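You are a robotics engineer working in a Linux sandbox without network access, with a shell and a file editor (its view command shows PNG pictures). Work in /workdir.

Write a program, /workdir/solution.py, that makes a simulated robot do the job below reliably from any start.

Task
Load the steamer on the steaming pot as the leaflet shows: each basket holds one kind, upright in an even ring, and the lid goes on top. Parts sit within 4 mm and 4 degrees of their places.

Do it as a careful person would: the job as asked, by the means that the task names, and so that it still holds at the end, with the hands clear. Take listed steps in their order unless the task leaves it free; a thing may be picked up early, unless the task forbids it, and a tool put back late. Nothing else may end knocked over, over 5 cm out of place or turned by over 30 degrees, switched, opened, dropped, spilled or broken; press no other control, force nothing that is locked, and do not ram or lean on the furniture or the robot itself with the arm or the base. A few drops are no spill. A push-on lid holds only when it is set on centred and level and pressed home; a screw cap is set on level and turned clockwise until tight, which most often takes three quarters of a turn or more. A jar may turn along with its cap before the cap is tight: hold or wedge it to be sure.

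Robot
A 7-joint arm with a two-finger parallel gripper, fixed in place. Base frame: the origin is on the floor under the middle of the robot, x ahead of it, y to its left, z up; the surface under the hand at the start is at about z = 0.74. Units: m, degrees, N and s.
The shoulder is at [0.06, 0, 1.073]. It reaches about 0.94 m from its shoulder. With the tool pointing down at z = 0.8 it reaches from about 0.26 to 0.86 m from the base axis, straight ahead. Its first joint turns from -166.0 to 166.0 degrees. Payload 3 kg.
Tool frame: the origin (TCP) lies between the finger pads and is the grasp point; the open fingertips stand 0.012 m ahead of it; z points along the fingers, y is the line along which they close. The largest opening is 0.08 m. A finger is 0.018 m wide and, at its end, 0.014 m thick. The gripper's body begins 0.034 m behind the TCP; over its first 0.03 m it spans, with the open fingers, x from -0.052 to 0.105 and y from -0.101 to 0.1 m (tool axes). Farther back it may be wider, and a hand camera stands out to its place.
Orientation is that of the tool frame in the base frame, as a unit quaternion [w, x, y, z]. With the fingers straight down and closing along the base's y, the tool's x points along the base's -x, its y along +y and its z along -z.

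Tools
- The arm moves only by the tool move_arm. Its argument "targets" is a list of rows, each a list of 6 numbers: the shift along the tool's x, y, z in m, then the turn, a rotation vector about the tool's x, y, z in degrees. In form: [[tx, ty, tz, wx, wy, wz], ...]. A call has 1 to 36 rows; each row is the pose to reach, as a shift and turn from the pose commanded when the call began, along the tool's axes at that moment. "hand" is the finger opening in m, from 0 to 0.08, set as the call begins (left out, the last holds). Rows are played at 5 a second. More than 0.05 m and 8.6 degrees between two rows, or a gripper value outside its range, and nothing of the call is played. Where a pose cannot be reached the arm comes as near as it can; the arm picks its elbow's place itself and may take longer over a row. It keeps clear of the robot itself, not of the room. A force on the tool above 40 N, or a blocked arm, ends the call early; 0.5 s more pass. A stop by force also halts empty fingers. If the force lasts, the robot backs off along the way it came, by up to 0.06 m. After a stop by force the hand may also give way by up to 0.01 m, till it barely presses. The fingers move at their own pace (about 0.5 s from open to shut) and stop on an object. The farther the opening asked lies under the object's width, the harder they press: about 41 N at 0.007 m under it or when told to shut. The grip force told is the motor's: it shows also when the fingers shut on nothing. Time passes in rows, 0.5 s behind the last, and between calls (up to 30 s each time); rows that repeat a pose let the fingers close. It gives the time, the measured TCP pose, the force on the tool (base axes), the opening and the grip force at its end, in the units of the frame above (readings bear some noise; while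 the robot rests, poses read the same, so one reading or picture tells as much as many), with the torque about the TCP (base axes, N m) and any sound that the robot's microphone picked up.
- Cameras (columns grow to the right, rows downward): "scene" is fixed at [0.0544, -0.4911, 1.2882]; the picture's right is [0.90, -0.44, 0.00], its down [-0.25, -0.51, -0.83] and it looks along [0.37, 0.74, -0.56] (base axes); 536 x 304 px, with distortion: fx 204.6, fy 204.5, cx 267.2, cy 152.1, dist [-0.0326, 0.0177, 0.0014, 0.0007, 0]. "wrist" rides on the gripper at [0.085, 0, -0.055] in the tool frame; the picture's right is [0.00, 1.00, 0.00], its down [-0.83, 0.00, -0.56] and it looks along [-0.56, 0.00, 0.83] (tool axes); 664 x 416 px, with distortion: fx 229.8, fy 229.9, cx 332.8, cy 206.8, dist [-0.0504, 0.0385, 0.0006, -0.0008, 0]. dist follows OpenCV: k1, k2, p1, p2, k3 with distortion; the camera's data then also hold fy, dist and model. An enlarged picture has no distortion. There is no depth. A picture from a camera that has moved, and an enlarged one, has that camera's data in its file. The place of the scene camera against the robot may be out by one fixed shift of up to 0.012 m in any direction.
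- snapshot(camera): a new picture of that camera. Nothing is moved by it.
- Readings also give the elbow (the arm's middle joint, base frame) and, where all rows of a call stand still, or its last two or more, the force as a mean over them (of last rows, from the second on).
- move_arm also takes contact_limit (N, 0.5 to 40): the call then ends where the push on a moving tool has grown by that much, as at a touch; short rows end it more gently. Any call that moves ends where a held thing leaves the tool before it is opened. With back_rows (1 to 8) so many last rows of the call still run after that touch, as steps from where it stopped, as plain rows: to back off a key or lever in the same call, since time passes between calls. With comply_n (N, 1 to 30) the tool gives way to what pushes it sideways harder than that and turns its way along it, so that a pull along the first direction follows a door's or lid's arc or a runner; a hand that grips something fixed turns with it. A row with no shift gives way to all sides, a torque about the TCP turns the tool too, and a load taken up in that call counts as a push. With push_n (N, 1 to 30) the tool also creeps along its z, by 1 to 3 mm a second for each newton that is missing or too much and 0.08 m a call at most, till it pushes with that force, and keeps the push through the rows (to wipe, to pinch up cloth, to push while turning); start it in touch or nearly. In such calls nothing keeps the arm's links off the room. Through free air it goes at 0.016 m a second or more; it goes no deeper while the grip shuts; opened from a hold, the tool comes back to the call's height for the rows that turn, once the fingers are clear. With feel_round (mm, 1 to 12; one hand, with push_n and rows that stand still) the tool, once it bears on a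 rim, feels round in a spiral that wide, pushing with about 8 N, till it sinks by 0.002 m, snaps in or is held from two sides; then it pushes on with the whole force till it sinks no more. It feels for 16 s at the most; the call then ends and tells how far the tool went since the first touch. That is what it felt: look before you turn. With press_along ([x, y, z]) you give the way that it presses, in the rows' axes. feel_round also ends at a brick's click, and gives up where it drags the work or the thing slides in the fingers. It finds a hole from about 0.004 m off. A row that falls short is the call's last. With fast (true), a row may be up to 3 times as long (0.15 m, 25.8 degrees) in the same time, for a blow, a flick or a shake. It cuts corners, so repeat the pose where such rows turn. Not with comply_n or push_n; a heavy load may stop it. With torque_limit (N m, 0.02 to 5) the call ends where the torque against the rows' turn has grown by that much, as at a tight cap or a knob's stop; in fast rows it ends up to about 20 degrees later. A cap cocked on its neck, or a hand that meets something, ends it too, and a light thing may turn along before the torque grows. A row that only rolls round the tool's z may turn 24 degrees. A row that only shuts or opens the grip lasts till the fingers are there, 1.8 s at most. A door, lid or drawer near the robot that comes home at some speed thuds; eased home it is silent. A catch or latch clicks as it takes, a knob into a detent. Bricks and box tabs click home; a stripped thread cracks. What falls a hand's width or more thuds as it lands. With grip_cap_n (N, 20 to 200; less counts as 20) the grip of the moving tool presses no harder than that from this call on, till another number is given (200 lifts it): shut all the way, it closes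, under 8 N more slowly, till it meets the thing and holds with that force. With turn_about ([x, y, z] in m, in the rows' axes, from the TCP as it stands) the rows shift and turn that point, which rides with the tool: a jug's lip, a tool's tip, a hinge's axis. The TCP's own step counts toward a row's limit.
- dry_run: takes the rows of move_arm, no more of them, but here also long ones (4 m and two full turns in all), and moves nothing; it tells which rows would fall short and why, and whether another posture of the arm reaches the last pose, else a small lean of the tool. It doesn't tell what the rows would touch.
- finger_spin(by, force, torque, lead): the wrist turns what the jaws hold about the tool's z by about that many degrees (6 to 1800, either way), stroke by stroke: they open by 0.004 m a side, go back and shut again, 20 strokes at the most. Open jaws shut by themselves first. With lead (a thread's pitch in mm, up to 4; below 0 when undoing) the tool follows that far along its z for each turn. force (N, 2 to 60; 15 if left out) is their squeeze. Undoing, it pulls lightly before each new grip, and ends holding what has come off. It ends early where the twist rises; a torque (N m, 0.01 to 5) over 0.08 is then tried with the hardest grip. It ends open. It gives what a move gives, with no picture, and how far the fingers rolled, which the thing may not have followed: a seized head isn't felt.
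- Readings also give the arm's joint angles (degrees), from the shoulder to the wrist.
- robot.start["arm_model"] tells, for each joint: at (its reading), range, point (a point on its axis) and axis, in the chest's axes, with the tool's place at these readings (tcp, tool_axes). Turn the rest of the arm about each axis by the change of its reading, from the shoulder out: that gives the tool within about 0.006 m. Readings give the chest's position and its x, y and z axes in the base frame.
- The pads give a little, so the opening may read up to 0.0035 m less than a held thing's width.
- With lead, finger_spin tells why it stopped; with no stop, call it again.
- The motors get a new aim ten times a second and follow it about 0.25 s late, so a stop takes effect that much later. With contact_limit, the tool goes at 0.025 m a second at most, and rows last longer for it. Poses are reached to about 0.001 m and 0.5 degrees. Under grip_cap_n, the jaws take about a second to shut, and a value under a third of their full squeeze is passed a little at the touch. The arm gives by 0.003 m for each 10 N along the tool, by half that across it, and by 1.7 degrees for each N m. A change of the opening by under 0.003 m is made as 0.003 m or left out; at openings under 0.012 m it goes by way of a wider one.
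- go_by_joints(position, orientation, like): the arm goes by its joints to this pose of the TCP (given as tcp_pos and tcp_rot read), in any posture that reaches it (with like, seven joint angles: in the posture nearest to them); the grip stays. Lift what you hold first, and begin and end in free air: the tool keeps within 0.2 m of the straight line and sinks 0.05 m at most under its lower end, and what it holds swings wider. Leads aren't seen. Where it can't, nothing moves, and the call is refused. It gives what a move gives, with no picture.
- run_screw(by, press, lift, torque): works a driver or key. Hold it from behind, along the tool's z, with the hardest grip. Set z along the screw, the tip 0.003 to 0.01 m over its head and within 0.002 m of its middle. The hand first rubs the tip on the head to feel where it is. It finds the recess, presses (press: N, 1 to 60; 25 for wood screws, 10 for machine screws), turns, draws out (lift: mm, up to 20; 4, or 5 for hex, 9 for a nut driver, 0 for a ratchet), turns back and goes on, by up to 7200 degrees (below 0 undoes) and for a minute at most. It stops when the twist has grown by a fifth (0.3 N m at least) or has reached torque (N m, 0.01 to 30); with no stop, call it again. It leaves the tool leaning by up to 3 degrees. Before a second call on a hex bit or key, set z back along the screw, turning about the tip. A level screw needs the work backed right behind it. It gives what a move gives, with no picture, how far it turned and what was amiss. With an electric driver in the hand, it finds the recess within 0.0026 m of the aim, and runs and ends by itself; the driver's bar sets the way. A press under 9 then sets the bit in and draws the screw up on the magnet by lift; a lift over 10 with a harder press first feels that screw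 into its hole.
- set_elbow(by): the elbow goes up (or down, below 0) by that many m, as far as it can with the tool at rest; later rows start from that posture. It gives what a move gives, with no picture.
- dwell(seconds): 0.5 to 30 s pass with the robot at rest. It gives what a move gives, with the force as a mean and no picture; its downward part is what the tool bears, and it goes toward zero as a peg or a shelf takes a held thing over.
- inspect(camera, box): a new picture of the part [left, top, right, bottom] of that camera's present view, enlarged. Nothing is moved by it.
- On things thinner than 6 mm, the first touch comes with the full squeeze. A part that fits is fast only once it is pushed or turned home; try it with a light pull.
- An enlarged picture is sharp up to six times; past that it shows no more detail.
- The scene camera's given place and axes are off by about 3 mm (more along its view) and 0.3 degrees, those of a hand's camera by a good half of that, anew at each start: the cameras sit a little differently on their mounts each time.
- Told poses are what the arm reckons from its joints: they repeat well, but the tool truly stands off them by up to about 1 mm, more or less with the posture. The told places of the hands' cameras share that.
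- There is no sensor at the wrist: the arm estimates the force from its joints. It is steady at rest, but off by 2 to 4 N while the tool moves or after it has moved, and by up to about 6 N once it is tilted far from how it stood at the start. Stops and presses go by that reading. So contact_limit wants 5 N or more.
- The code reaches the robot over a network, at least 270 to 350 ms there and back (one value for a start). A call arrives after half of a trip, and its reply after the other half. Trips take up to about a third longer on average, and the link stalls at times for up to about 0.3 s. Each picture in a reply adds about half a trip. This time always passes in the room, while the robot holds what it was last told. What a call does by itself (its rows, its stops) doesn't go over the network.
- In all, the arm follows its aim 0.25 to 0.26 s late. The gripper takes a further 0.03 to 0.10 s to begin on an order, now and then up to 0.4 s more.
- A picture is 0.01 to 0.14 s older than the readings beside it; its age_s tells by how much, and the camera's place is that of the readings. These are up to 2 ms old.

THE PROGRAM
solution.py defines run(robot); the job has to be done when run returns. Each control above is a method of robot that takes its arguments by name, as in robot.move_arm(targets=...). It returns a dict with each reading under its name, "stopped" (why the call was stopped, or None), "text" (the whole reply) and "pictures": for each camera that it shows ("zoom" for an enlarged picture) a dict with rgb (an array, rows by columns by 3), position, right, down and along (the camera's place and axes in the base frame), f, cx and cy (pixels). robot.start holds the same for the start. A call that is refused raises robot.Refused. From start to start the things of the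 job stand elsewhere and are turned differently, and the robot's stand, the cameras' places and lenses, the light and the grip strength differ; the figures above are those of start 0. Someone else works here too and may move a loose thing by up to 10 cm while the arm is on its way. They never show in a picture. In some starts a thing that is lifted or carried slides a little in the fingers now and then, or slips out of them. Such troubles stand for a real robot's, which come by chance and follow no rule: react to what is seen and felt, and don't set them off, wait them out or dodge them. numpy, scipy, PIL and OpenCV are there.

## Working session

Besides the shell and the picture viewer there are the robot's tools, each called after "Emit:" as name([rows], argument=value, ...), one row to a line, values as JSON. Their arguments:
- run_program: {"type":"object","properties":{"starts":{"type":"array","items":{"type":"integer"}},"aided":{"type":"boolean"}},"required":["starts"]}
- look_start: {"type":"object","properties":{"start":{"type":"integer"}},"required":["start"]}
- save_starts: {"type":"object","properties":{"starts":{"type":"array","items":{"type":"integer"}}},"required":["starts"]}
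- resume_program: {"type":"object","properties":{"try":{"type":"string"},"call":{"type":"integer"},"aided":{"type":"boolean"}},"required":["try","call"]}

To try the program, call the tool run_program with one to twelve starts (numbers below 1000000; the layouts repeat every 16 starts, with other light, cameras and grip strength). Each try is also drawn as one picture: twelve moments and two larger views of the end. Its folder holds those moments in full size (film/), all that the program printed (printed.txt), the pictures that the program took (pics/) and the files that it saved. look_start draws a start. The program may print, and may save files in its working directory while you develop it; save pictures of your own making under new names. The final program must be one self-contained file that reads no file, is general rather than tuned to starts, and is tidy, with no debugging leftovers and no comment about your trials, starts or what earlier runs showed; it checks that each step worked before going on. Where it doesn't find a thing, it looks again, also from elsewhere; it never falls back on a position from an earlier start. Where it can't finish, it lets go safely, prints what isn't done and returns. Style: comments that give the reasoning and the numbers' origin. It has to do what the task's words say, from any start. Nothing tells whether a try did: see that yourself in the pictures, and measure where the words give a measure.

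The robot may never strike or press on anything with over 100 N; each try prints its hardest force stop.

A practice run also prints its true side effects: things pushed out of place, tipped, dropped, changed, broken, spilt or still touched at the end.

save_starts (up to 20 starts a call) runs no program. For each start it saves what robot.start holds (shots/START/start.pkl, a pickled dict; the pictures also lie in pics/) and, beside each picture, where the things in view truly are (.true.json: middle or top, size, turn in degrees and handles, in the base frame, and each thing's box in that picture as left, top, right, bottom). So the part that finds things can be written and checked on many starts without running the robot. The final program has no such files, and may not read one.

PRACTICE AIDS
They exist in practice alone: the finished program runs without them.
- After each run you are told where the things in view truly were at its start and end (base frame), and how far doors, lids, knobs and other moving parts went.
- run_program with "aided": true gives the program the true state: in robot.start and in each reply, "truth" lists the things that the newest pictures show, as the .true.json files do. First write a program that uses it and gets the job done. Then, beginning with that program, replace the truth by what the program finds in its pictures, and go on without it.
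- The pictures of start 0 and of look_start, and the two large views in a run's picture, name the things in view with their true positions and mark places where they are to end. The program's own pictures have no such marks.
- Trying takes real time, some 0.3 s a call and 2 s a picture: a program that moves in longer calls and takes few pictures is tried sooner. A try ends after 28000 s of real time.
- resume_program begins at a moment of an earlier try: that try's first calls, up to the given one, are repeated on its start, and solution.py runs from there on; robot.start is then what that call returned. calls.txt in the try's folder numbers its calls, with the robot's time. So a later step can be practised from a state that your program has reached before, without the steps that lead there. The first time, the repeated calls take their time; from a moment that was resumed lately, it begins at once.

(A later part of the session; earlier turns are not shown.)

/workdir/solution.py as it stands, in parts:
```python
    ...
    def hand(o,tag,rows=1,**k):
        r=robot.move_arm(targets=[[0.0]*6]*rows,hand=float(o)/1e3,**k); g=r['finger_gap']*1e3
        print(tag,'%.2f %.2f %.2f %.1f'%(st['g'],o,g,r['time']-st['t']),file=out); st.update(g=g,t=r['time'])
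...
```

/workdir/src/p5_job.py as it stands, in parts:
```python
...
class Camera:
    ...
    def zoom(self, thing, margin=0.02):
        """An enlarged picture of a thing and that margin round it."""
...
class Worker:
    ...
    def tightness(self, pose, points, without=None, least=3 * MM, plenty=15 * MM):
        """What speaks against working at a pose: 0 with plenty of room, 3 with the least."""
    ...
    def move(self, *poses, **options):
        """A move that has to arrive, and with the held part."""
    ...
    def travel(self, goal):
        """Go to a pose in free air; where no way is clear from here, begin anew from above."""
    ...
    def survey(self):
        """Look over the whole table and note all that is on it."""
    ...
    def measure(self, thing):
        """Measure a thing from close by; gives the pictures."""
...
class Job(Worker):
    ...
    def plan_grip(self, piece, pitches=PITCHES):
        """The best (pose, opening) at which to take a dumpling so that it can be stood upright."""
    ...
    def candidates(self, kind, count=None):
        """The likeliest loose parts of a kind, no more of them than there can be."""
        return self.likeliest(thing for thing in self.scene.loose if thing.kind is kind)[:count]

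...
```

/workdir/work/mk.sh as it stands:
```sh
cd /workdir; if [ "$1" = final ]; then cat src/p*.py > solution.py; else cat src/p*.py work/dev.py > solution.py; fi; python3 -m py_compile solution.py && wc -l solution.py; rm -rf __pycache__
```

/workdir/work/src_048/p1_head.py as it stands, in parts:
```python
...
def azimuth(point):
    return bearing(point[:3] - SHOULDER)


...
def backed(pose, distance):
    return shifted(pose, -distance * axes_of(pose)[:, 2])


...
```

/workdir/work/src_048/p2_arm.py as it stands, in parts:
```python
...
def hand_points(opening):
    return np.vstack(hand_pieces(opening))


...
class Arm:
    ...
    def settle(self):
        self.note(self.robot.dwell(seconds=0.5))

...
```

```bash
cd /workdir && sh work/mk.sh final >/dev/null; python3 - <<'EOF'
import numpy as np,collections
for s in (53,55):
    D=collections.defaultdict(list)
    for l in open(f'runs/053_start{s}/log.txt'):
        t,*v=l.split(); D[t].append([float(x) for x in v])
    print('==',s)
    for t,a in D.items():
        a=np.array(a); g0,ask,g,dt=a.T
        e=g-ask; lat=g-(g0+np.round(ask-g0))
        print('%-9s n=%d gap-asked %.2f sd %.2f | gap-lattice %.2f sd %.2f | t %.1f'%(t,len(a),e.mean(),e.std(),np.median(lat),lat.std(),np.median(dt)))
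        if s==53 and t in('cclose','small','csmall','fromfull','c60'): print('    ',' '.join('%.1f>%.1f:%.1f'%tuple(x[:3]) for x in a[:22]))
EOF
```

```text
== 53
nopen     n=86 gap-asked 0.02 sd 0.32 | gap-lattice 0.00 sd 0.25 | t 1.2
nclose    n=25 gap-asked -0.04 sd 0.28 | gap-lattice 0.00 sd 0.05 | t 1.2
cclose    n=40 gap-asked 0.17 sd 0.29 | gap-lattice 0.00 sd 0.36 | t 1.2
     36.4>30.4:30.4 38.4>30.8:30.4 38.4>29.8:30.4 38.4>30.2:30.4 34.3>29.8:29.4 33.4>29.3:29.4 34.3>30.2:30.4 37.4>29.0:29.4 35.4>29.2:29.4 36.4>30.0:30.4 38.4>30.0:30.4 37.4>30.5:30.4 36.4>30.2:30.4 35.4>30.9:31.3 37.4>30.4:30.4 34.3>29.1:29.4 38.4>30.9:30.4 34.3>29.0:29.4 37.4>29.0:29.4 33.4>29.2:29.4 36.4>31.0:31.3 34.3>29.6:29.4
copen     n=20 gap-asked 0.11 sd 0.35 | gap-lattice 0.00 sd 0.22 | t 1.2
cclose2   n=20 gap-asked 0.17 sd 0.43 | gap-lattice 0.00 sd 0.29 | t 1.2
c60       n=20 gap-asked 0.04 sd 0.28 | gap-lattice 0.00 sd 0.22 | t 1.2
     35.4>29.5:29.4 36.4>29.6:29.4 35.4>30.9:30.4 37.4>30.0:30.4 38.4>30.0:30.4 38.4>30.5:30.4 33.4>29.2:29.4 37.4>29.1:29.4 34.3>30.9:31.3 38.4>30.6:30.4 35.4>30.8:30.4 35.4>30.4:30.4 36.4>29.1:29.4 36.4>29.1:29.4 35.4>29.6:29.4 35.4>30.8:30.4 35.4>29.9:30.4 35.4>29.4:29.4 37.4>29.4:29.4 35.4>30.2:30.4
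small     n=20 gap-asked 0.08 sd 0.84 | gap-lattice 0.00 sd 0.92 | t 1.1
     30.4>33.2:33.4 33.4>32.5:33.4 33.4>34.4:33.4 33.4>34.8:33.4 33.4>32.0:33.4 33.4>30.5:30.4 30.4>32.8:33.4 33.4>36.1:36.4 36.4>34.4:33.4 33.4>31.3:30.4 30.4>30.0:30.4 30.4>31.0:30.4 30.4>33.3:33.4 33.4>36.2:36.4 36.4>39.3:39.4 39.4>37.9:39.4 39.4>40.0:39.4 39.4>39.0:39.4 39.4>37.8:39.4 39.4>36.8:36.4
csmall    n=20 gap-asked -0.07 sd 1.00 | gap-lattice 0.00 sd 1.12 | t 1.0
     36.4>34.2:33.4 33.4>32.2:33.4 33.4>30.8:30.4 30.4>28.1:27.4 27.4>24.6:24.4 24.4>24.5:24.4 24.4>23.9:24.4 24.4>22.6:24.4 24.4>24.0:24.4 24.4>23.5:24.4 24.4>24.7:24.4 24.4>26.1:24.4 24.4>23.2:24.4 24.4>24.6:24.4 24.4>22.5:21.5 21.5>23.2:21.5 21.5>21.6:21.5 21.5>19.3:18.4 35.4>33.7:35.4 35.4>33.2:32.4
full      n=8 gap-asked -0.25 sd 0.19 | gap-lattice -0.40 sd 0.40 | t 1.2
fromfull  n=8 gap-asked -0.09 sd 0.37 | gap-lattice -0.25 sd 0.55 | t 1.5
     79.6>29.4:29.4 79.6>29.6:29.1 80.0>30.6:30.1 80.0>29.9:29.5 79.6>29.6:29.3 79.6>29.8:30.3 79.6>29.5:29.8 80.0>30.5:30.7
== 55
nopen     n=86 gap-asked 0.15 sd 0.29 | gap-lattice 0.00 sd 0.27 | t 1.3
nclose    n=25 gap-asked 0.06 sd 0.31 | gap-lattice 0.00 sd 0.40 | t 1.3
cclose    n=40 gap-asked 0.18 sd 0.25 | gap-lattice 0.00 sd 0.31 | t 1.2
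copen     n=20 gap-asked 0.22 sd 0.33 | gap-lattice 0.10 sd 0.39 | t 1.2
cclose2   n=20 gap-asked 0.19 sd 0.22 | gap-lattice 0.00 sd 0.35 | t 1.3
c60       n=20 gap-asked 0.09 sd 0.26 | gap-lattice 0.00 sd 0.21 | t 1.2
small     n=20 gap-asked 0.08 sd 0.84 | gap-lattice 0.00 sd 0.92 | t 1.2
csmall    n=20 gap-asked -0.08 sd 1.01 | gap-lattice 0.00 sd 1.13 | t 1.1
full      n=8 gap-asked -0.11 sd 0.21 | gap-lattice -0.35 sd 0.19 | t 1.4
fromfull  n=8 gap-asked -0.03 sd 0.30 | gap-lattice 0.10 sd 0.57 | t 1.4
```

```bash
cd /workdir && ls runs/0[34]*/dev.txt | sed -E 's/runs\/([0-9]+)_.*/\1/' | uniq -c | tr '\n' ' '; echo; grep -h " took" runs/03[3-9]*/dev.txt runs/04*/dev.txt | grep -E "gap (2[2-9]|3[01])\." | sed -E 's/.*gap ([0-9.]+) F ([0-9.]+) Fs (.*) mid.*/\3/' | awk '{printf "%s| ", $0; if(++n%5==0)print ""}' | cut -c1-260
```

```text
     12 035       1 037       1 038       1 040       1 041       1 042       1 043       1 044       1 045       1 046       1 047       1 049 
30.0/0.05 27.5/3.03 | 30.5/0.42 29.7/0.67 | 30.7/0.08 29.6/0.07 28.2/0.67 | 30.7/0.05 27.6/2.20 | 30.1/0.80 | 
30.2/0.38 28.6/1.98 | | 30.0/0.45 29.6/0.05 29.2/1.85 | 30.7/0.38 29.8/1.02 | 30.0/0.32 30.0/0.05 27.3/2.30 | 
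30.7/0.62 | 30.9/0.55 30.2/0.05 29.2/0.05 27.5/1.68 | 30.4/0.10 29.4/0.18 26.9/1.87 | 30.0/0.95 | 30.2/0.62 28.1/2.10 | 
30.4/0.88 | | 30.7/0.08 29.4/1.73 | 30.4/0.42 29.8/0.50 28.1/1.72 | 30.7/0.53 29.8/0.78 | 
30.3/0.57 30.3/0.28 27.8/2.05 | 30.1/0.30 28.3/1.75 | 30.1/0.33 29.8/0.73 | 30.4/0.05 29.4/2.20 | 30.6/0.08 27.9/1.70 | 
30.1/0.80 | 30.4/0.53 28.6/2.12 | 30.6/0.08 29.3/0.53 27.4/2.05 | 30.4/0.05 27.9/2.20 | | 
30.5/0.93 | 30.2/0.65 | 30.5/0.30 29.5/0.62 | 30.0/0.98 | 30.5/0.17 29.8/0.95 | 
30.7/0.08 28.1/2.42 | | 30.5/0.32 29.7/1.02 | 30.2/0.53 28.6/1.70 | 30.5/0.08 29.7/0.52 29.1/0.53 28.6/1.00 | 
28.8/1.57 | 28.6/1.65 | 28.6/1.82 | | 30.6/0.47 29.8/0.78 | 
30.1/0.57 29.8/0.53 29.8/0.45 29.1/0.70 | 30.4/0.03 29.6/0.40 29.1/1.20 | 30.3/0.65 | 30.3/0.27 29.6/0.92 | 30.4/0.03 29.8/0.60 28.9/0.90 | 
29.9/0.50 29.9/0.47 30.8/0.05 27.5/2.05 | 30.6/0.28 29.8/0.60 29.2/1.30 | | | 30.2/0.45 28.4/1.92 | 
30.0/0.60 30.0/0.10 27.6/1.98 | 30.6/0.40 29.8/0.57 29.6/0.43 27.6/1.88 | 30.4/0.03 29.4/1.12 30.2/0.88 | 30.4/0.88 | 30.4/0.55 29.6/0.60 28.4/1.95 | 
| | | 30.4/0.42 29.6/0.95 | 30.4/0.00 29.8/0.08 28.7/0.03 25.8/2.58 | 
30.6/0.05 29.8/1.30 | 30.3/0.10 28.7/0.05 27.9/1.02 | 29.9/0.38 29.9/0.00 27.2/2.62 | 30.3/0.60 30.9/0.03 27.9/2.27 | 30.8/0.00 28.1/2.12 | 
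30.1/0.47 30.1/0.18 28.6/0.08 28.6/0.05 25.8/2.92 | 30.1/0.05 29.2/0.28 29.2/0.35 26.5/2.23 | | 29.9/0.00 29.7/1.50 | 30.4/0.10 29.7/0.75 29.7/2.48 | 
30.6/0.10 29.7/0.33 29.0/0.73 | 30.1/0.50 29.9/0.28 29.3/0.65 | 30.1/0.53 28.6/1.80 | 28.6/1.80 | 30.8/0.08 29.7/0.40 28.8/0.85 | 
| | 30.4/0.05 29.1/2.32 | 30.4/0.35 29.8/0.42 27.9/1.85 | 30.1/0.03 29.1/0.35 27.3/1.95 | 
30.1/0.78 | 30.4/0.03 27.9/1.77 | 30.1/0.43 30.4/0.03 27.6/2.00 | 30.4/0.05 29.5/0.45 28.8/1.00 | 30.7/0.33 29.8/0.45 27.9/2.02 | 
30.1/0.40 28.5/2.08 | | 30.8/0.35 29.6/0.67 | 30.8/0.03 27.7/1.78 | 28.5/1.83 | 
30.0/0.40 28.1/2.20 | 30.4/0.23 29.6/0.47 27.7/2.25 | | 30.1/0.53 30.4/0.20 27.9/2.18 | 28.8/2.03 | 
30.1/0.35 28.2/1.68 | 30.1/0.57 28.2/2.00 | 30.4/0.45 29.8/1.07 | 28.5/1.73 | 30.7/0.28 28.5/2.25 | 
| | 
```

```bash
cd /workdir && cat > work/x18.py <<'EOF'

def run(robot):
    out=open('log.txt','w',buffering=1); rng=np.random.default_rng(1)
    job=Job(robot); job.survey(); arm=job.arm
    def rd(): r=arm.reading; return '%.1f %.1f'%(r['finger_gap']*1e3,r['grip_force'])
    for piece in job.candidates(YELLOW,5):
        try:
            job.measure(piece)
            plan=piece.tilt<3 and job.plan_grip(piece,[0.0])
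            if not plan: continue
            poses=[plan[0]]
            for d in (90,-90):
                p=plan[0]+[0,0,0,d,0,0]
                if YAW_RANGE[0]<p[3]-azimuth(p)<YAW_RANGE[1] and job.tightness(p,hand_points(plan[1]),piece)<np.inf: poses.append(p); break
            for j,pose in enumerate(poses):
                arm.hand(plan[1]); job.travel(backed(pose,APPROACH)); job.move(pose,step=0.01,contact_limit=10)
                print('#',j,(piece.foot*1e3).round(),'yaw %.0f'%pose[3],file=out)
                for k in range(14):
                    asked=max(30.3-.5*k,28.9); wide=asked+4
                    arm.hand(wide*MM); g=arm.opening*1e3; asked=g-round(g-asked)
                    if asked<28.5: asked+=1
                    L=['%.2f'%wide,'%.1f'%g,'%.2f'%asked]; t=arm.reading['time']
                    arm.hand(asked*MM); L+=['%.1f'%(arm.reading['time']-t),rd()]
                    for i in range(3): arm.settle(); L.append(rd())
                    print(*L,0,file=out)
                job.camera.zoom(piece)
                arm.hand(plan[1]); job.move(backed(arm.pose,APPROACH),step=0.015)
        except Setback as why: print('# skip',why,file=out)
EOF
cat src/p*.py work/x18.py > solution.py
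```

```text
(no output)
```

Emit:
run_program(starts=[51,95,101,55,91,60], aided=true)

```text
start 51: the program ran to its end; ended at 1100 s after 749 calls; force stops 0; side effects: none; picture: runs/054_start51/film.png
truly, at the start (base frame, m): steaming pot middle [0.432, 0.476, 0.77], turned -45.0 degrees; bamboo basket middle [0.33, 0.65, 0.768], turned -43.0 degrees; white bun middle [0.596, 0.404, 0.766], turned -51.0 degrees; white bun middle [0.618, 0.198, 0.766], turned 75.0 degrees; white bun middle [0.707, 0.164, 0.761], turned -65.0 degrees; white bun middle [0.701, 0.08, 0.756], turned -48.0 degrees; bamboo basket middle [0.225, 0.848, 0.768], turned 102.0 degrees; round green dumpling middle [0.843, 0.226, 0.754], turned -165.0 degrees; round green dumpling middle [0.503, 0.346, 0.764], turned -89.0 degrees; round green dumpling middle [0.433, 0.274, 0.764], turned -79.0 degrees; round green dumpling middle [0.765, 0.459, 0.754], turned -162.0 degrees; bamboo basket middle [0.187, 0.518, 0.768], turned 36.0 degrees; open yellow dumpling middle [0.687, 0.324, 0.765], turned -103.0 degrees; open yellow dumpling middle [0.704, 0.261, 0.765], turned 2.0 degrees; open yellow dumpling middle [0.632, 0.029, 0.755], turned 153.0 degrees; open yellow dumpling middle [0.471, 0.123, 0.755], turned -61.0 degrees
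truly, at the end (base frame, m): steaming pot middle [0.432, 0.476, 0.77], turned -45.0 degrees; bamboo basket middle [0.33, 0.65, 0.768], turned -43.0 degrees; white bun middle [0.596, 0.404, 0.766], turned -51.0 degrees; white bun middle [0.639, 0.28, 0.766], turned 74.0 degrees; white bun middle [0.707, 0.163, 0.761], turned -62.0 degrees; white bun middle [0.701, 0.08, 0.756], turned -48.0 degrees; bamboo basket middle [0.225, 0.848, 0.768], turned 102.0 degrees; round green dumpling middle [0.843, 0.226, 0.754], turned -165.0 degrees; round green dumpling middle [0.503, 0.346, 0.764], turned -89.0 degrees; round green dumpling middle [0.433, 0.274, 0.764], turned -79.0 degrees; round green dumpling middle [0.765, 0.459, 0.754], turned -162.0 degrees; bamboo basket middle [0.187, 0.518, 0.768], turned 36.0 degrees; open yellow dumpling middle [0.687, 0.324, 0.765], turned -99.0 degrees; open yellow dumpling middle [0.705, 0.26, 0.765], turned 6.0 degrees; open yellow dumpling middle [0.631, 0.028, 0.755], turned 152.0 degrees; open yellow dumpling middle [0.47, 0.122, 0.755], turned -60.0 degrees

start 95: the program ran to its end; ended at 967 s after 674 calls; force stops 0; side effects: none; picture: runs/054_start95/film.png
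truly, at the start (base frame, m): steaming pot middle [0.494, 0.461, 0.77], turned -42.0 degrees; bamboo basket middle [0.404, 0.644, 0.768], turned -41.0 degrees; white bun middle [0.6, 0.251, 0.766], turned -165.0 degrees; white bun middle [0.668, 0.287, 0.766], turned -166.0 degrees; white bun middle [0.687, 0.025, 0.756], turned 12.0 degrees; white bun middle [0.8, 0.132, 0.756], turned -177.0 degrees; bamboo basket middle [0.294, 0.834, 0.768], turned -132.0 degrees; round green dumpling middle [0.806, 0.345, 0.759], turned -111.0 degrees; round green dumpling middle [0.57, 0.314, 0.764], turned -125.0 degrees; round green dumpling middle [0.609, 0.069, 0.754], turned -47.0 degrees; round green dumpling middle [0.454, 0.238, 0.754], turned 123.0 degrees; bamboo basket middle [0.265, 0.513, 0.768], turned 35.0 degrees; open yellow dumpling middle [0.623, 0.458, 0.755], turned 45.0 degrees; open yellow dumpling middle [0.785, 0.263, 0.765], turned -27.0 degrees; open yellow dumpling middle [0.514, 0.166, 0.755], turned 95.0 degrees; open yellow dumpling middle [0.678, 0.161, 0.765], turned 63.0 degrees
truly, at the end (base frame, m): steaming pot middle [0.494, 0.461, 0.77], turned -42.0 degrees; bamboo basket middle [0.404, 0.644, 0.768], turned -41.0 degrees; white bun middle [0.6, 0.251, 0.766], turned -165.0 degrees; white bun middle [0.668, 0.287, 0.766], turned -166.0 degrees; white bun middle [0.687, 0.025, 0.756], turned 12.0 degrees; white bun middle [0.8, 0.132, 0.756], turned -177.0 degrees; bamboo basket middle [0.294, 0.834, 0.768], turned -132.0 degrees; round green dumpling middle [0.807, 0.347, 0.759], turned -114.0 degrees; round green dumpling middle [0.57, 0.314, 0.764], turned -125.0 degrees; round green dumpling middle [0.609, 0.069, 0.754],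 turned -47.0 degrees; round green dumpling middle [0.454, 0.238, 0.754], turned 123.0 degrees; bamboo basket middle [0.265, 0.513, 0.768], turned 35.0 degrees; open yellow dumpling middle [0.623, 0.458, 0.755], turned 45.0 degrees; open yellow dumpling middle [0.786, 0.264, 0.765], turned -35.0 degrees; open yellow dumpling middle [0.514, 0.166, 0.755], turned 104.0 degrees; open yellow dumpling middle [0.678, 0.161, 0.765], turned 54.0 degrees

start 101: the program ran to its end; ended at 751 s after 521 calls; force stops 0; side effects: none; picture: runs/054_start101/film.png
truly, at the start (base frame, m): steaming pot middle [0.351, 0.384, 0.77], turned -48.0 degrees; bamboo basket middle [0.246, 0.588, 0.768], turned -46.0 degrees; white bun middle [0.693, 0.331, 0.756], turned 91.0 degrees; white bun middle [0.656, 0.175, 0.766], turned 163.0 degrees; white bun middle [0.606, 0.226, 0.766], turned 119.0 degrees; white bun middle [0.268, 0.218, 0.756], turned -159.0 degrees; bamboo basket middle [0.133, 0.809, 0.768], turned 26.0 degrees; round green dumpling middle [0.364, 0.206, 0.764], turned -64.0 degrees; round green dumpling middle [0.193, 0.32, 0.754], turned 27.0 degrees; round green dumpling middle [0.472, 0.097, 0.764], turned 18.0 degrees; round green dumpling middle [0.482, 0.264, 0.764], turned -140.0 degrees; bamboo basket middle [0.127, 0.445, 0.768], turned 41.0 degrees; open yellow dumpling middle [0.592, 0.319, 0.765], turned -173.0 degrees; open yellow dumpling middle [0.758, 0.17, 0.755], turned 115.0 degrees; open yellow dumpling middle [0.473, 0.376, 0.755], turned -130.0 degrees; open yellow dumpling middle [0.411, 0.038, 0.755], turned -158.0 degrees
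truly, at the end (base frame, m): steaming pot middle [0.351, 0.384, 0.77], turned -48.0 degrees; bamboo basket middle [0.246, 0.588, 0.768], turned -46.0 degrees; white bun middle [0.693, 0.331, 0.756], turned 91.0 degrees; white bun middle [0.656, 0.175, 0.766], turned 163.0 degrees; white bun middle [0.606, 0.226, 0.766], turned 119.0 degrees; white bun middle [0.268, 0.218, 0.756], turned -159.0 degrees; bamboo basket middle [0.133, 0.809, 0.768], turned 26.0 degrees; round green dumpling middle [0.364, 0.206, 0.764], turned -64.0 degrees; round green dumpling middle [0.193, 0.32, 0.754], turned 27.0 degrees; round green dumpling middle [0.561, 0.119, 0.764], turned 18.0 degrees; round green dumpling middle [0.482, 0.264, 0.764], turned -140.0 degrees; bamboo basket middle [0.127, 0.445, 0.768], turned 41.0 degrees; open yellow dumpling middle [0.592, 0.319, 0.765], turned -173.0 degrees; open yellow dumpling middle [0.758, 0.171, 0.755], turned 108.0 degrees; open yellow dumpling middle [0.473, 0.376, 0.755], turned -130.0 degrees; open yellow dumpling middle [0.411, 0.039, 0.755], turned -168.0 degrees

start 55: the program ran to its end; ended at 1182 s after 829 calls; force stops 0; side effects: none; picture: runs/054_start55/film.png
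truly, at the start (base frame, m): steaming pot middle [0.515, 0.393, 0.77], turned -54.0 degrees; bamboo basket middle [0.417, 0.58, 0.768], turned -48.0 degrees; white bun middle [0.814, 0.34, 0.756], turned 154.0 degrees; white bun middle [0.684, 0.064, 0.766], turned -133.0 degrees; white bun middle [0.382, 0.245, 0.756], turned -47.0 degrees; white bun middle [0.839, 0.158, 0.762], turned 5.0 degrees; bamboo basket middle [0.324, 0.782, 0.768], turned 118.0 degrees; round green dumpling middle [0.605, 0.197, 0.764], turned -136.0 degrees; round green dumpling middle [0.658, 0.342, 0.764], turned -161.0 degrees; round green dumpling middle [0.708, -0.023, 0.754], turned -14.0 degrees; round green dumpling middle [0.32, 0.286, 0.754], turned 16.0 degrees; bamboo basket middle [0.261, 0.442, 0.768], turned 33.0 degrees; open yellow dumpling middle [0.44, 0.218, 0.755], turned -135.0 degrees; open yellow dumpling middle [0.532, 0.216, 0.765], turned 67.0 degrees; open yellow dumpling middle [0.605, 0.27, 0.765], turned 71.0 degrees; open yellow dumpling middle [0.717, 0.212, 0.765], turned -21.0 degrees
truly, at the end (base frame, m): steaming pot middle [0.515, 0.393, 0.77], turned -54.0 degrees; white bun middle [0.814, 0.34, 0.756], turned 154.0 degrees; white bun middle [0.684, 0.064, 0.766], turned -133.0 degrees; white bun middle [0.382, 0.245, 0.756], turned -47.0 degrees; white bun middle [0.84, 0.157, 0.761], turned 4.0 degrees; round green dumpling middle [0.605, 0.197, 0.764], turned -136.0 degrees; round green dumpling middle [0.658, 0.342, 0.764], turned -161.0 degrees; round green dumpling middle [0.708, -0.023, 0.754], turned -14.0 degrees; round green dumpling middle [0.32, 0.286, 0.754], turned 16.0 degrees; bamboo basket middle [0.261, 0.442, 0.768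], turned 33.0 degrees; open yellow dumpling middle [0.44, 0.219, 0.755], turned -142.0 degrees; open yellow dumpling middle [0.533, 0.217, 0.765], turned 68.0 degrees; open yellow dumpling middle [0.605, 0.271, 0.765], turned 80.0 degrees; open yellow dumpling middle [0.718, 0.213, 0.765], turned -26.0 degrees; open yellow dumpling middle [0.584, 0.123, 0.765], turned 33.0 degrees; bamboo lid middle [0.122, 0.601, 0.769], turned -50.0 degrees

start 91: the program ran to its end; ended at 1081 s after 753 calls; force stops 0; side effects: none; picture: runs/054_start91/film.png
truly, at the start (base frame, m): steaming pot middle [0.465, 0.346, 0.77], turned -42.0 degrees; bamboo basket middle [0.369, 0.533, 0.768], turned -47.0 degrees; white bun middle [0.787, 0.053, 0.756], turned -165.0 degrees; white bun middle [0.687, 0.116, 0.766], turned -88.0 degrees; white bun middle [0.568, 0.13, 0.766], turned -9.0 degrees; white bun middle [0.655, 0.038, 0.766], turned -8.0 degrees; bamboo basket middle [0.29, 0.743, 0.768], turned 69.0 degrees; round green dumpling middle [0.823, 0.315, 0.754], turned -84.0 degrees; round green dumpling middle [0.343, 0.235, 0.754], turned 103.0 degrees; round green dumpling middle [0.81, 0.126, 0.759], turned 179.0 degrees; round green dumpling middle [0.679, 0.253, 0.764], turned 145.0 degrees; bamboo basket middle [0.231, 0.414, 0.768], turned 42.0 degrees; open yellow dumpling middle [0.75, 0.299, 0.755], turned -56.0 degrees; open yellow dumpling middle [0.708, -0.051, 0.755], turned 179.0 degrees; open yellow dumpling middle [0.396, 0.182, 0.755], turned 5.0 degrees; open yellow dumpling middle [0.536, -0.006, 0.755], turned 131.0 degrees
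truly, at the end (base frame, m): steaming pot middle [0.498, 0.393, 0.77], turned -42.0 degrees; bamboo basket middle [0.369, 0.533, 0.768], turned -47.0 degrees; white bun middle [0.787, 0.053, 0.756], turned -165.0 degrees; white bun middle [0.687, 0.116, 0.766], turned -88.0 degrees; white bun middle [0.568, 0.13, 0.766], turned -9.0 degrees; white bun middle [0.655, 0.038, 0.766], turned -8.0 degrees; bamboo basket middle [0.29, 0.743, 0.768], turned 69.0 degrees; round green dumpling middle [0.823, 0.315, 0.754], turned -84.0 degrees; round green dumpling middle [0.343, 0.235, 0.754], turned 103.0 degrees; round green dumpling middle [0.811, 0.126, 0.759], turned 179.0 degrees; round green dumpling middle [0.679, 0.253, 0.764], turned 145.0 degrees; bamboo basket middle [0.231, 0.414, 0.768], turned 42.0 degrees; open yellow dumpling middle [0.749, 0.3, 0.755], turned -52.0 degrees; open yellow dumpling middle [0.707, -0.05, 0.755], turned -171.0 degrees; open yellow dumpling middle [0.396, 0.182, 0.755], turned 11.0 degrees; open yellow dumpling middle [0.535, -0.005, 0.755], turned 129.0 degrees

start 60: the program ran to its end; ended at 1144 s after 829 calls; force stops 0; side effects: none; picture: runs/054_start60/film.png
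truly, at the start (base frame, m): steaming pot middle [0.439, 0.474, 0.77], turned -41.0 degrees; bamboo basket middle [0.338, 0.641, 0.768], turned -40.0 degrees; white bun middle [0.468, 0.135, 0.756], turned 29.0 degrees; white bun middle [0.549, 0.395, 0.766], turned 16.0 degrees; white bun middle [0.623, 0.08, 0.761], turned -118.0 degrees; white bun middle [0.76, 0.452, 0.756], turned -7.0 degrees; bamboo basket middle [0.235, 0.838, 0.768], turned 47.0 degrees; round green dumpling middle [0.631, 0.199, 0.764], turned -91.0 degrees; round green dumpling middle [0.53, 0.105, 0.759], turned 133.0 degrees; round green dumpling middle [0.478, 0.308, 0.764], turned 151.0 degrees; round green dumpling middle [0.36, 0.24, 0.754], turned 142.0 degrees; bamboo basket middle [0.194, 0.513, 0.768], turned 35.0 degrees; open yellow dumpling middle [0.759, 0.279, 0.765], turned -67.0 degrees; open yellow dumpling middle [0.439, 0.264, 0.765], turned 36.0 degrees; open yellow dumpling middle [0.713, 0.109, 0.755], turned 41.0 degrees; open yellow dumpling middle [0.663, 0.375, 0.765], turned -138.0 degrees
truly, at the end (base frame, m): steaming pot middle [0.439, 0.474, 0.77], turned -41.0 degrees; bamboo basket middle [0.338, 0.641, 0.768], turned -40.0 degrees; white bun middle [0.468, 0.135, 0.756], turned 29.0 degrees; white bun middle [0.549, 0.395, 0.766], turned 16.0 degrees; white bun middle [0.625, 0.078, 0.76], turned -121.0 degrees; white bun middle [0.76, 0.452, 0.756], turned -7.0 degrees; bamboo basket middle [0.235, 0.838, 0.768], turned 47.0 degrees; round green dumpling middle [0.631, 0.199, 0.764], turned -91.0 degrees; round green dumpling middle [0.53, 0.105, 0.759], turned 133.0 degrees; round green dumpling middle [0.478, 0.308, 0.764], turned 151.0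 degrees; round green dumpling middle [0.36, 0.24, 0.754], turned 142.0 degrees; bamboo basket middle [0.194, 0.513, 0.768], turned 35.0 degrees; open yellow dumpling middle [0.76, 0.279, 0.765], turned -76.0 degrees; open yellow dumpling middle [0.439, 0.265, 0.765], turned 39.0 degrees; open yellow dumpling middle [0.713, 0.11, 0.755], turned 43.0 degrees; open yellow dumpling middle [0.663, 0.375, 0.765], turned -134.0 degrees
```

```bash
cd /workdir && sh work/mk.sh final >/dev/null; for s in 51 95 101 55 91 60; do echo == $s; awk '/^#/{printf "\n%s %s%s %s: ",$2,$3,$4,$NF; next} {printf "%.1f:%s/%.1f ", $3,$9,($8+$10+$12)/3}' runs/054_start$s/log.txt; echo; done
```

```text
== 51

0 [687.323. 66: 30.4:30.4/0.1 29.6:30.0/0.1 29.2:29.2/0.0 29.2:29.2/0.0 29.2:29.2/0.0 29.2:29.2/0.1 29.2:29.2/0.0 29.2:29.2/0.1 29.2:29.2/0.1 29.2:29.2/0.1 29.2:29.2/0.1 29.2:29.2/0.1 29.2:29.2/0.1 29.2:29.2/0.0 
1 [687.323. 156: 30.0:30.0/0.4 30.0:30.0/0.1 29.2:29.2/0.6 29.4:29.4/0.3 29.3:29.4/0.6 28.5:27.5/3.1 28.5:27.5/3.7 28.5:27.3/3.6 29.4:29.8/2.5 29.0:27.5/3.3 28.5:27.3/3.1 29.2:27.5/3.5 28.5:27.3/3.7 29.4:27.7/3.8 
0 [703.260. 61: 30.7:30.9/0.3 29.8:29.8/0.1 28.8:29.0/0.2 29.0:29.0/0.1 29.0:29.0/0.0 29.0:29.0/0.0 29.0:29.0/0.0 29.0:29.0/0.0 29.0:29.0/0.1 29.0:29.0/0.1 29.0:29.0/0.1 29.0:29.0/0.1 29.0:29.0/0.1 29.0:29.0/0.0 
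1 [703.260. 151: 30.8:30.9/0.2 29.8:28.1/1.8 29.2:27.7/2.3 28.8:27.9/2.3 29.0:27.9/2.2 29.0:27.9/2.2 29.0:27.7/1.9 28.8:27.9/2.2 29.0:27.9/2.3 29.0:27.9/1.9 29.0:27.9/2.2 29.0:27.7/2.6 28.8:27.5/2.4 28.5:27.5/2.9 
0 [700.439. 62: 30.4:30.4/0.0 29.6:29.6/0.8 29.6:29.2/0.1 29.2:29.2/0.0 29.2:29.2/0.0 29.2:29.2/0.1 29.2:29.2/0.1 29.2:29.2/0.0 29.2:29.2/0.1 29.2:29.2/0.0 29.2:29.2/0.0 29.2:29.2/0.0 29.2:29.2/0.1 29.2:29.2/0.1 
0 [470.122. -31: 30.2:30.0/0.2 30.0:30.0/0.4 29.2:29.4/0.4 29.4:29.4/0.2 29.4:29.4/0.3 29.4:29.4/0.1 29.4:29.4/0.1 29.3:29.4/0.1 29.3:29.4/0.0 29.3:29.4/0.1 29.3:29.4/0.1 29.3:29.4/0.1 29.3:29.4/0.1 29.3:29.4/0.0 
1 [470.122. 59: 30.4:30.4/0.2 29.6:28.3/1.7 29.4:27.9/2.2 29.0:28.3/1.7 29.4:27.9/2.5 29.0:27.7/2.6 28.8:27.9/2.6 29.0:27.7/2.6 28.8:28.1/2.3 29.2:28.1/2.2 29.2:27.9/2.3 29.0:28.1/2.0 29.2:27.9/2.1 29.0:28.1/2.3 
0 [631.28. -27: 30.0:30.2/0.0 29.4:29.4/0.1 29.4:29.4/0.0 29.4:29.4/0.1 29.4:29.4/0.0 29.4:29.4/0.0 29.4:29.4/0.1 29.4:29.4/0.0 29.4:29.4/0.0 29.4:29.4/0.1 29.4:29.4/0.1 29.4:29.4/0.1 29.4:29.4/0.1 29.4:29.4/0.0 
1 [631.28. 63: 30.2:30.4/0.6 29.4:29.8/0.1 28.8:28.8/0.1 28.8:28.8/0.1 28.8:28.8/0.0 28.8:28.8/0.0 28.8:28.8/0.1 28.8:28.8/0.1 28.8:28.8/0.1 28.8:28.8/0.0 28.8:28.8/0.0 28.8:28.8/0.1 28.8:28.8/0.0 28.8:28.8/0.1 
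== 95

0 [785.264. 11: 30.2:30.0/0.5 30.2:30.0/0.4 29.4:29.3/0.8 29.3:29.6/0.7 28.7:28.9/0.8 28.7:28.9/0.5 28.7:28.9/0.6 29.1:29.3/0.5 29.1:29.3/0.5 29.1:29.3/0.4 29.4:29.3/0.4 29.4:29.3/0.4 29.3:29.6/0.5 28.7:28.9/0.8 
1 [785.264. 101: 30.6:30.8/0.1 29.8:29.6/0.2 29.8:29.6/0.1 28.7:28.9/0.5 29.1:29.3/0.8 29.1:29.3/0.5 29.4:29.3/0.3 29.3:29.6/0.3 28.7:28.9/0.9 28.7:28.9/0.6 29.1:29.3/0.7 29.1:29.3/0.7 29.4:29.3/0.5 29.3:29.6/0.5 
0 [679.162. 159: 30.6:30.8/0.1 29.4:29.3/0.1 29.1:29.3/0.0 29.1:29.3/0.0 29.1:29.3/0.1 29.1:29.3/0.1 29.1:29.3/0.0 29.1:29.3/0.0 29.1:29.3/0.1 29.1:29.3/0.0 29.1:29.3/0.1 29.1:29.3/0.0 29.1:29.3/0.0 29.1:29.3/0.1 
1 [679.162. 69: 30.2:30.0/0.1 30.2:30.0/0.1 29.1:29.3/0.8 29.4:29.6/0.5 28.7:28.9/1.1 28.7:28.9/1.0 29.1:29.3/0.7 29.1:29.3/0.5 29.4:29.3/0.6 29.3:29.6/0.3 28.7:28.9/1.3 28.7:28.9/0.9 29.1:29.3/0.8 29.1:29.3/0.7 
0 [655.211. -26: 30.6:30.4/0.0 29.4:29.6/0.5 29.4:29.6/0.4 28.7:28.9/0.7 29.1:28.9/0.9 29.1:29.3/0.5 29.1:29.3/0.5 29.4:29.6/0.4 28.7:28.9/1.1 28.7:28.9/1.0 29.1:29.3/0.6 29.1:29.3/0.8 29.1:29.3/0.4 29.4:29.3/0.4 
1 [655.211. 64: 30.6:30.4/0.0 29.4:29.6/0.4 29.4:29.6/0.4 28.7:28.9/0.5 29.1:29.3/0.8 29.1:29.3/0.6 29.1:29.3/0.6 29.4:29.6/0.6 28.7:28.9/1.1 28.7:28.9/0.4 29.1:29.3/1.0 29.1:29.3/0.8 29.4:29.6/0.6 28.7:28.9/1.3 
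0 [515.166. -31: 30.6:30.8/0.4 29.8:30.0/0.3 29.1:29.3/1.0 29.1:29.3/0.9 29.4:29.6/0.6 28.7:28.9/0.6 28.7:28.9/0.9 29.1:29.3/0.5 29.1:29.3/0.7 29.1:29.6/1.6 28.7:28.9/1.8 29.1:29.3/1.1 28.7:28.9/0.9 29.1:28.9/0.6 
1 [515.166. 59: 30.8:31.2/0.0 29.8:30.0/0.1 29.1:29.3/0.4 29.1:29.3/0.7 29.4:29.6/0.4 28.7:28.9/1.0 28.7:28.9/0.8 29.1:29.3/0.9 29.1:29.3/0.6 29.4:29.6/0.5 28.7:28.9/0.9 28.7:28.9/0.8 29.1:29.3/0.7 29.1:29.3/0.5 
== 101

0 [593.318. 22: 30.7:30.8/0.1 29.7:29.8/0.5 29.8:29.8/0.4 29.0:28.9/0.0 29.0:28.9/0.1 29.0:28.9/0.1 29.0:28.9/0.1 29.0:28.9/0.0 29.0:28.9/0.0 29.0:28.9/0.1 29.0:28.9/0.1 29.0:28.9/0.1 29.0:28.9/0.1 29.0:28.9/0.0 
1 [593.318. 112: 30.8:30.9/0.1 29.8:29.9/0.2 29.0:27.4/2.5 28.5:28.6/0.1 28.6:28.6/0.0 28.6:28.6/0.1 28.6:28.6/0.1 28.6:28.6/0.1 28.6:28.6/0.0 28.6:28.6/0.1 28.6:28.6/0.1 28.6:28.6/0.0 28.6:28.6/0.1 28.6:28.6/0.1 
0 [411.38. 117: 30.7:30.6/0.3 29.7:29.8/0.9 28.8:28.2/2.4 29.2:28.9/0.1 29.0:28.9/0.1 29.0:28.9/0.1 29.0:28.9/0.1 29.0:28.9/0.0 29.0:28.9/0.0 29.0:28.9/0.1 29.0:28.9/0.0 29.0:28.9/0.1 29.0:28.9/0.1 29.0:28.9/0.0 
1 [411.38. 27: 30.8:30.9/0.0 29.8:29.9/0.3 29.0:28.7/0.1 28.8:28.7/0.0 28.8:28.7/0.1 28.8:28.7/0.1 28.8:28.7/0.0 28.8:28.7/0.1 28.8:28.7/0.1 28.8:28.7/0.1 28.8:28.7/0.1 28.8:28.7/0.0 28.8:28.7/0.0 28.8:28.7/0.1 
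0 [759.169. -62: 30.8:30.9/0.3 29.8:28.6/2.2 29.5:28.4/2.3 29.3:28.4/2.1 28.5:27.5/3.3 28.5:27.5/3.1 28.5:27.9/2.7 29.0:27.7/2.7 28.6:27.5/3.5 28.5:27.4/2.9 28.5:27.9/2.5 28.8:27.9/2.4 29.0:29.1/1.3 29.2:27.9/2.4 
1 [759.169. 28: 30.8:30.9/0.1 29.8:29.2/0.1 29.3:29.2/0.0 29.3:29.2/0.0 29.3:29.2/0.0 29.3:29.2/0.0 29.3:29.2/0.1 29.3:29.2/0.0 29.3:29.2/0.1 29.3:29.2/0.0 29.3:29.2/0.1 29.3:29.2/0.0 29.3:29.2/0.1 29.3:29.2/0.1 
== 55

0 [583.123. 48: 30.3:30.6/0.5 29.5:29.9/0.6 28.9:29.4/1.2 29.4:29.8/0.6 28.8:29.4/1.0 29.4:29.8/0.7 28.8:29.3/1.0 29.3:29.6/0.9 28.8:29.3/0.8 29.3:29.6/0.9 28.8:29.3/1.0 29.1:29.6/0.9 28.6:29.3/1.4 29.1:29.6/0.9 
1 [583.123. 138: 30.6:30.6/0.3 29.5:29.9/0.7 28.9:29.3/0.9 29.3:29.6/0.9 28.6:29.0/1.0 29.0:29.3/0.7 29.3:29.5/0.3 28.5:28.9/0.6 28.9:29.1/0.7 29.1:29.4/0.7 29.4:29.6/0.3 28.6:28.9/0.4 28.9:29.3/0.3 29.1:29.4/0.2 
0 [533.216. 53: 30.5:30.4/0.1 29.4:29.6/0.4 29.5:29.8/0.4 28.8:29.1/0.7 29.1:29.3/0.5 29.3:29.5/0.2 28.5:28.9/0.7 28.9:29.3/0.5 29.1:29.4/0.4 29.4:29.6/0.6 28.6:29.0/0.4 29.0:29.3/0.2 29.1:29.4/0.6 29.4:29.6/0.3 
1 [533.216. 143: 30.7:30.7/0.1 29.7:29.8/0.3 28.8:29.1/0.6 29.1:29.4/0.4 29.4:29.6/0.4 28.6:28.9/0.8 28.9:29.3/0.7 29.1:29.4/0.3 29.4:29.6/0.3 28.6:28.9/1.0 28.9:29.3/0.6 29.1:29.5/0.6 28.5:28.9/0.6 28.8:29.1/0.7 
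0 [718.213. 49: 30.1:30.3/0.2 29.3:29.6/0.7 29.5:29.8/0.3 28.8:29.3/0.6 29.1:29.4/0.4 29.4:29.6/0.3 28.6:29.0/0.7 29.0:29.3/0.6 29.3:29.5/0.5 28.5:28.9/0.8 28.9:29.3/0.7 29.1:29.5/0.4 29.4:29.6/0.3 28.6:29.0/0.7 
1 [718.213. 139: 30.1:30.0/0.5 30.1:30.0/0.1 29.0:29.3/0.7 29.3:29.5/0.4 28.5:28.9/0.6 28.9:29.3/0.5 29.1:29.4/0.4 29.4:29.6/0.2 28.6:28.9/0.6 28.9:29.3/0.7 29.1:29.5/0.6 28.5:28.9/0.7 28.8:29.1/0.1 29.1:29.4/0.7 
0 [606.271. 95: 30.5:30.6/0.4 29.5:29.8/0.6 28.8:29.3/0.8 29.3:29.6/1.1 28.6:29.1/0.9 29.1:29.5/0.8 28.5:29.3/1.5 29.1:29.6/0.7 28.6:29.0/0.8 29.0:29.4/0.6 29.4:29.8/0.7 28.8:29.3/0.8 29.1:29.6/0.9 28.6:29.0/0.6 
1 [606.271. 185: 30.1:30.0/0.3 30.1:30.0/0.0 29.0:29.3/0.8 29.3:29.5/0.3 28.5:28.9/0.6 28.9:29.3/0.8 29.1:29.5/0.5 29.4:29.6/0.2 28.8:29.0/0.8 29.0:29.3/0.4 29.1:29.5/0.3 28.5:28.9/1.0 28.9:29.3/0.6 29.1:29.5/0.3 
0 [440.219. 113: 30.5:30.6/0.3 29.5:29.8/0.4 28.8:29.3/1.1 29.1:29.5/0.8 28.5:28.9/0.6 28.9:29.3/0.5 29.1:29.4/0.4 28.5:28.9/0.8 28.9:29.1/0.3 29.1:29.4/0.3 29.4:29.6/0.2 28.6:28.9/0.6 28.9:29.3/0.5 29.1:29.4/0.3 
1 [440.219. 203: 30.5:30.4/0.1 29.4:29.6/0.6 29.5:29.8/0.5 28.8:29.1/0.7 29.0:29.3/0.3 29.3:29.6/0.3 28.6:28.9/0.6 28.9:29.3/1.0 29.1:29.4/0.5 29.4:29.6/0.6 28.8:29.0/0.6 29.0:29.3/0.7 29.3:29.5/0.3 28.5:28.9/0.8 
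== 91

0 [468.142. 55: 30.5:30.6/0.4 29.5:28.2/2.5 29.1:27.9/2.6 28.9:27.8/3.0 28.8:27.7/2.9 28.8:29.0/1.3 29.0:27.6/2.1 28.6:27.6/2.3 28.5:27.2/3.1 29.1:29.4/0.3 29.3:29.5/0.0 28.5:28.6/0.2 28.6:28.7/0.4 28.8:28.9/0.3 
1 [468.142. 145: 30.8:30.8/0.0 29.8:29.9/0.6 29.0:29.3/0.1 29.3:29.3/0.1 29.3:29.3/0.1 29.3:29.3/0.1 29.3:29.3/0.1 29.3:29.3/0.0 29.3:29.3/0.0 29.3:29.3/0.1 29.3:29.3/0.0 29.3:29.3/0.1 29.3:29.3/0.1 29.3:29.3/0.0 
0 [749.300. 54: 30.3:30.4/0.5 29.4:29.4/1.4 29.4:29.5/0.3 28.5:28.7/1.2 28.8:28.9/0.2 28.8:28.9/0.4 28.8:28.9/0.0 28.8:28.9/0.0 28.8:28.9/0.1 28.8:28.9/0.1 28.8:28.9/0.1 28.8:28.9/0.0 28.8:28.9/0.1 28.8:28.9/0.1 
1 [749.300. 144: 30.8:30.8/0.1 29.8:29.9/0.2 28.9:29.0/0.4 29.0:29.1/0.5 29.1:29.3/0.7 29.1:29.3/0.5 29.3:29.3/0.0 29.3:29.3/0.0 29.3:29.3/0.1 29.3:29.3/0.1 29.3:29.3/0.1 29.3:29.3/0.0 29.3:29.3/0.0 29.3:29.3/0.1 
0 [396.182. 56: 30.3:30.4/0.5 29.4:29.6/0.1 29.5:29.6/0.1 28.6:27.0/2.3 29.1:29.3/0.5 29.1:29.3/0.2 29.3:29.3/0.5 29.4:29.5/0.4 29.4:29.5/0.3 28.5:27.0/2.5 29.0:29.1/0.6 29.1:29.3/0.1 29.1:29.3/0.1 29.3:29.4/0.6 
0 [536.-5. -36: 30.5:30.4/0.0 29.4:29.0/0.1 29.0:29.0/0.1 29.0:29.0/0.1 29.0:29.0/0.1 29.0:29.0/0.0 29.0:29.0/0.1 29.0:29.0/0.1 29.0:29.0/0.1 29.0:29.0/0.0 29.0:29.0/0.0 29.0:29.0/0.0 29.0:29.0/0.1 29.0:29.0/0.1 
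1 [536.-5. 54: 30.1:30.2/0.1 30.1:30.2/0.0 29.1:29.3/0.4 29.1:28.9/0.1 28.9:28.9/0.0 28.9:28.9/0.1 28.9:28.9/0.1 28.9:28.9/0.1 28.9:28.9/0.1 28.9:28.9/0.0 28.9:28.9/0.0 28.9:28.9/0.1 28.9:28.9/0.1 28.9:28.9/0.0 
0 [707.-50. -36: 29.9:28.3/2.0 29.4:27.9/2.8 29.0:27.8/2.8 28.8:27.7/2.5 28.8:28.9/0.7 28.9:27.6/2.3 28.5:27.2/2.9 29.1:29.5/0.1 28.5:28.6/0.2 28.6:28.7/0.5 28.8:28.9/0.8 28.9:28.9/0.3 28.9:28.9/0.1 28.9:28.9/0.1 
1 [707.-50. 54: 29.9:30.0/0.3 30.1:30.0/0.2 29.0:29.3/0.0 29.3:29.3/0.0 29.3:29.3/0.1 29.3:29.3/0.1 29.3:29.3/0.1 29.3:29.3/0.1 29.3:29.3/0.1 29.3:29.3/0.1 29.3:29.3/0.1 29.3:29.3/0.0 29.3:29.3/0.0 29.3:29.3/0.1 
== 60

0 [759.279. 57: 30.2:30.3/0.5 30.3:30.4/0.5 29.3:28.1/2.1 29.0:28.2/2.0 29.3:28.1/1.9 29.0:28.9/0.7 29.0:29.1/0.6 29.0:29.1/0.3 29.0:29.1/0.1 29.0:29.1/0.1 29.0:29.1/0.0 29.0:29.1/0.1 29.0:29.1/0.0 29.0:29.1/0.1 
1 [759.279. 147: 30.0:28.2/1.8 29.3:27.9/2.3 29.0:28.6/0.1 28.6:28.6/0.0 28.6:28.6/0.1 28.6:28.6/0.1 28.6:28.6/0.1 28.6:28.6/0.0 28.6:28.6/0.0 28.6:28.6/0.0 28.6:28.6/0.1 28.6:28.6/0.1 28.6:28.6/0.1 28.6:28.6/0.1 
0 [697.331. 85: 30.7:30.6/0.3 29.7:29.9/1.1 29.0:29.1/1.3 29.2:29.4/0.9 28.5:28.7/1.3 28.8:29.2/1.6 29.2:27.9/2.0 28.8:27.5/2.3 28.5:28.1/0.5 29.2:29.1/0.1 29.2:29.1/0.1 29.2:29.1/0.1 29.2:29.1/0.0 29.2:29.1/0.1 
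1 [697.331. 175: 30.2:30.1/0.1 30.2:30.1/0.0 29.2:29.2/0.5 29.3:29.4/0.6 28.5:27.5/2.2 28.5:27.4/2.0 28.5:28.7/0.9 28.6:27.4/2.2 28.5:28.7/0.5 28.6:27.5/2.0 28.5:27.0/2.4 29.2:29.2/0.6 29.3:29.4/0.2 28.5:28.7/0.9 
0 [439.264. 85: 30.7:30.8/0.1 29.7:29.8/0.3 29.8:30.1/0.1 29.2:29.2/0.5 29.2:29.2/0.6 29.3:29.4/0.4 28.5:28.2/0.6 29.3:29.2/0.1 29.3:29.2/0.0 29.3:29.2/0.1 29.3:29.2/0.1 29.3:29.2/0.1 29.3:29.2/0.0 29.3:29.2/0.0 
1 [439.264. 175: 30.3:30.3/0.0 29.3:29.8/0.0 29.8:29.8/0.1 28.8:28.9/0.3 29.0:29.1/1.0 29.0:29.1/0.4 29.2:29.2/0.5 29.2:29.2/0.1 29.3:29.6/0.5 28.5:27.0/2.3 29.2:29.2/0.5 29.2:29.2/0.7 29.3:29.4/0.6 28.5:28.2/0.5 
0 [663.375. 91: 30.3:30.4/0.3 29.3:27.9/1.6 29.8:29.8/0.4 28.8:27.5/2.0 28.5:27.2/2.2 29.2:28.9/0.6 29.0:29.1/0.4 29.2:29.2/0.7 29.2:29.4/0.7 29.3:29.6/0.6 28.5:28.6/0.6 28.6:26.9/2.5 29.0:29.1/0.5 29.2:29.2/0.4 
1 [663.375. 181: 30.2:30.3/0.0 30.3:30.3/0.0 29.3:29.4/0.8 28.5:28.7/0.8 28.6:27.5/2.1 28.5:27.4/1.9 29.3:29.6/0.4 28.5:28.2/0.5 29.3:29.2/0.0 29.3:29.2/0.0 29.3:29.2/0.1 29.3:29.2/0.1 29.3:29.2/0.1 29.3:29.2/0.0 
0 [713.110. 88: 30.3:30.3/0.1 29.3:29.8/0.1 29.7:29.8/0.0 28.6:26.9/2.0 29.0:29.1/0.5 29.0:29.2/0.5 29.2:29.2/0.3 29.3:29.6/0.6 28.5:28.6/0.6 28.6:28.2/0.6 29.3:29.2/0.1 29.3:29.2/0.0 29.3:29.2/0.1 29.3:29.2/0.0 
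1 [713.110. 178: 30.3:30.3/0.0 29.3:28.9/0.6 29.0:29.1/0.2 29.0:29.2/0.6 29.2:29.2/0.0 29.2:29.2/0.1 29.2:29.2/0.0 29.2:29.2/0.0 29.2:29.2/0.1 29.2:29.2/0.1 29.2:29.2/0.0 29.2:29.2/0.0 29.2:29.2/0.1 29.2:29.2/0.1 
```

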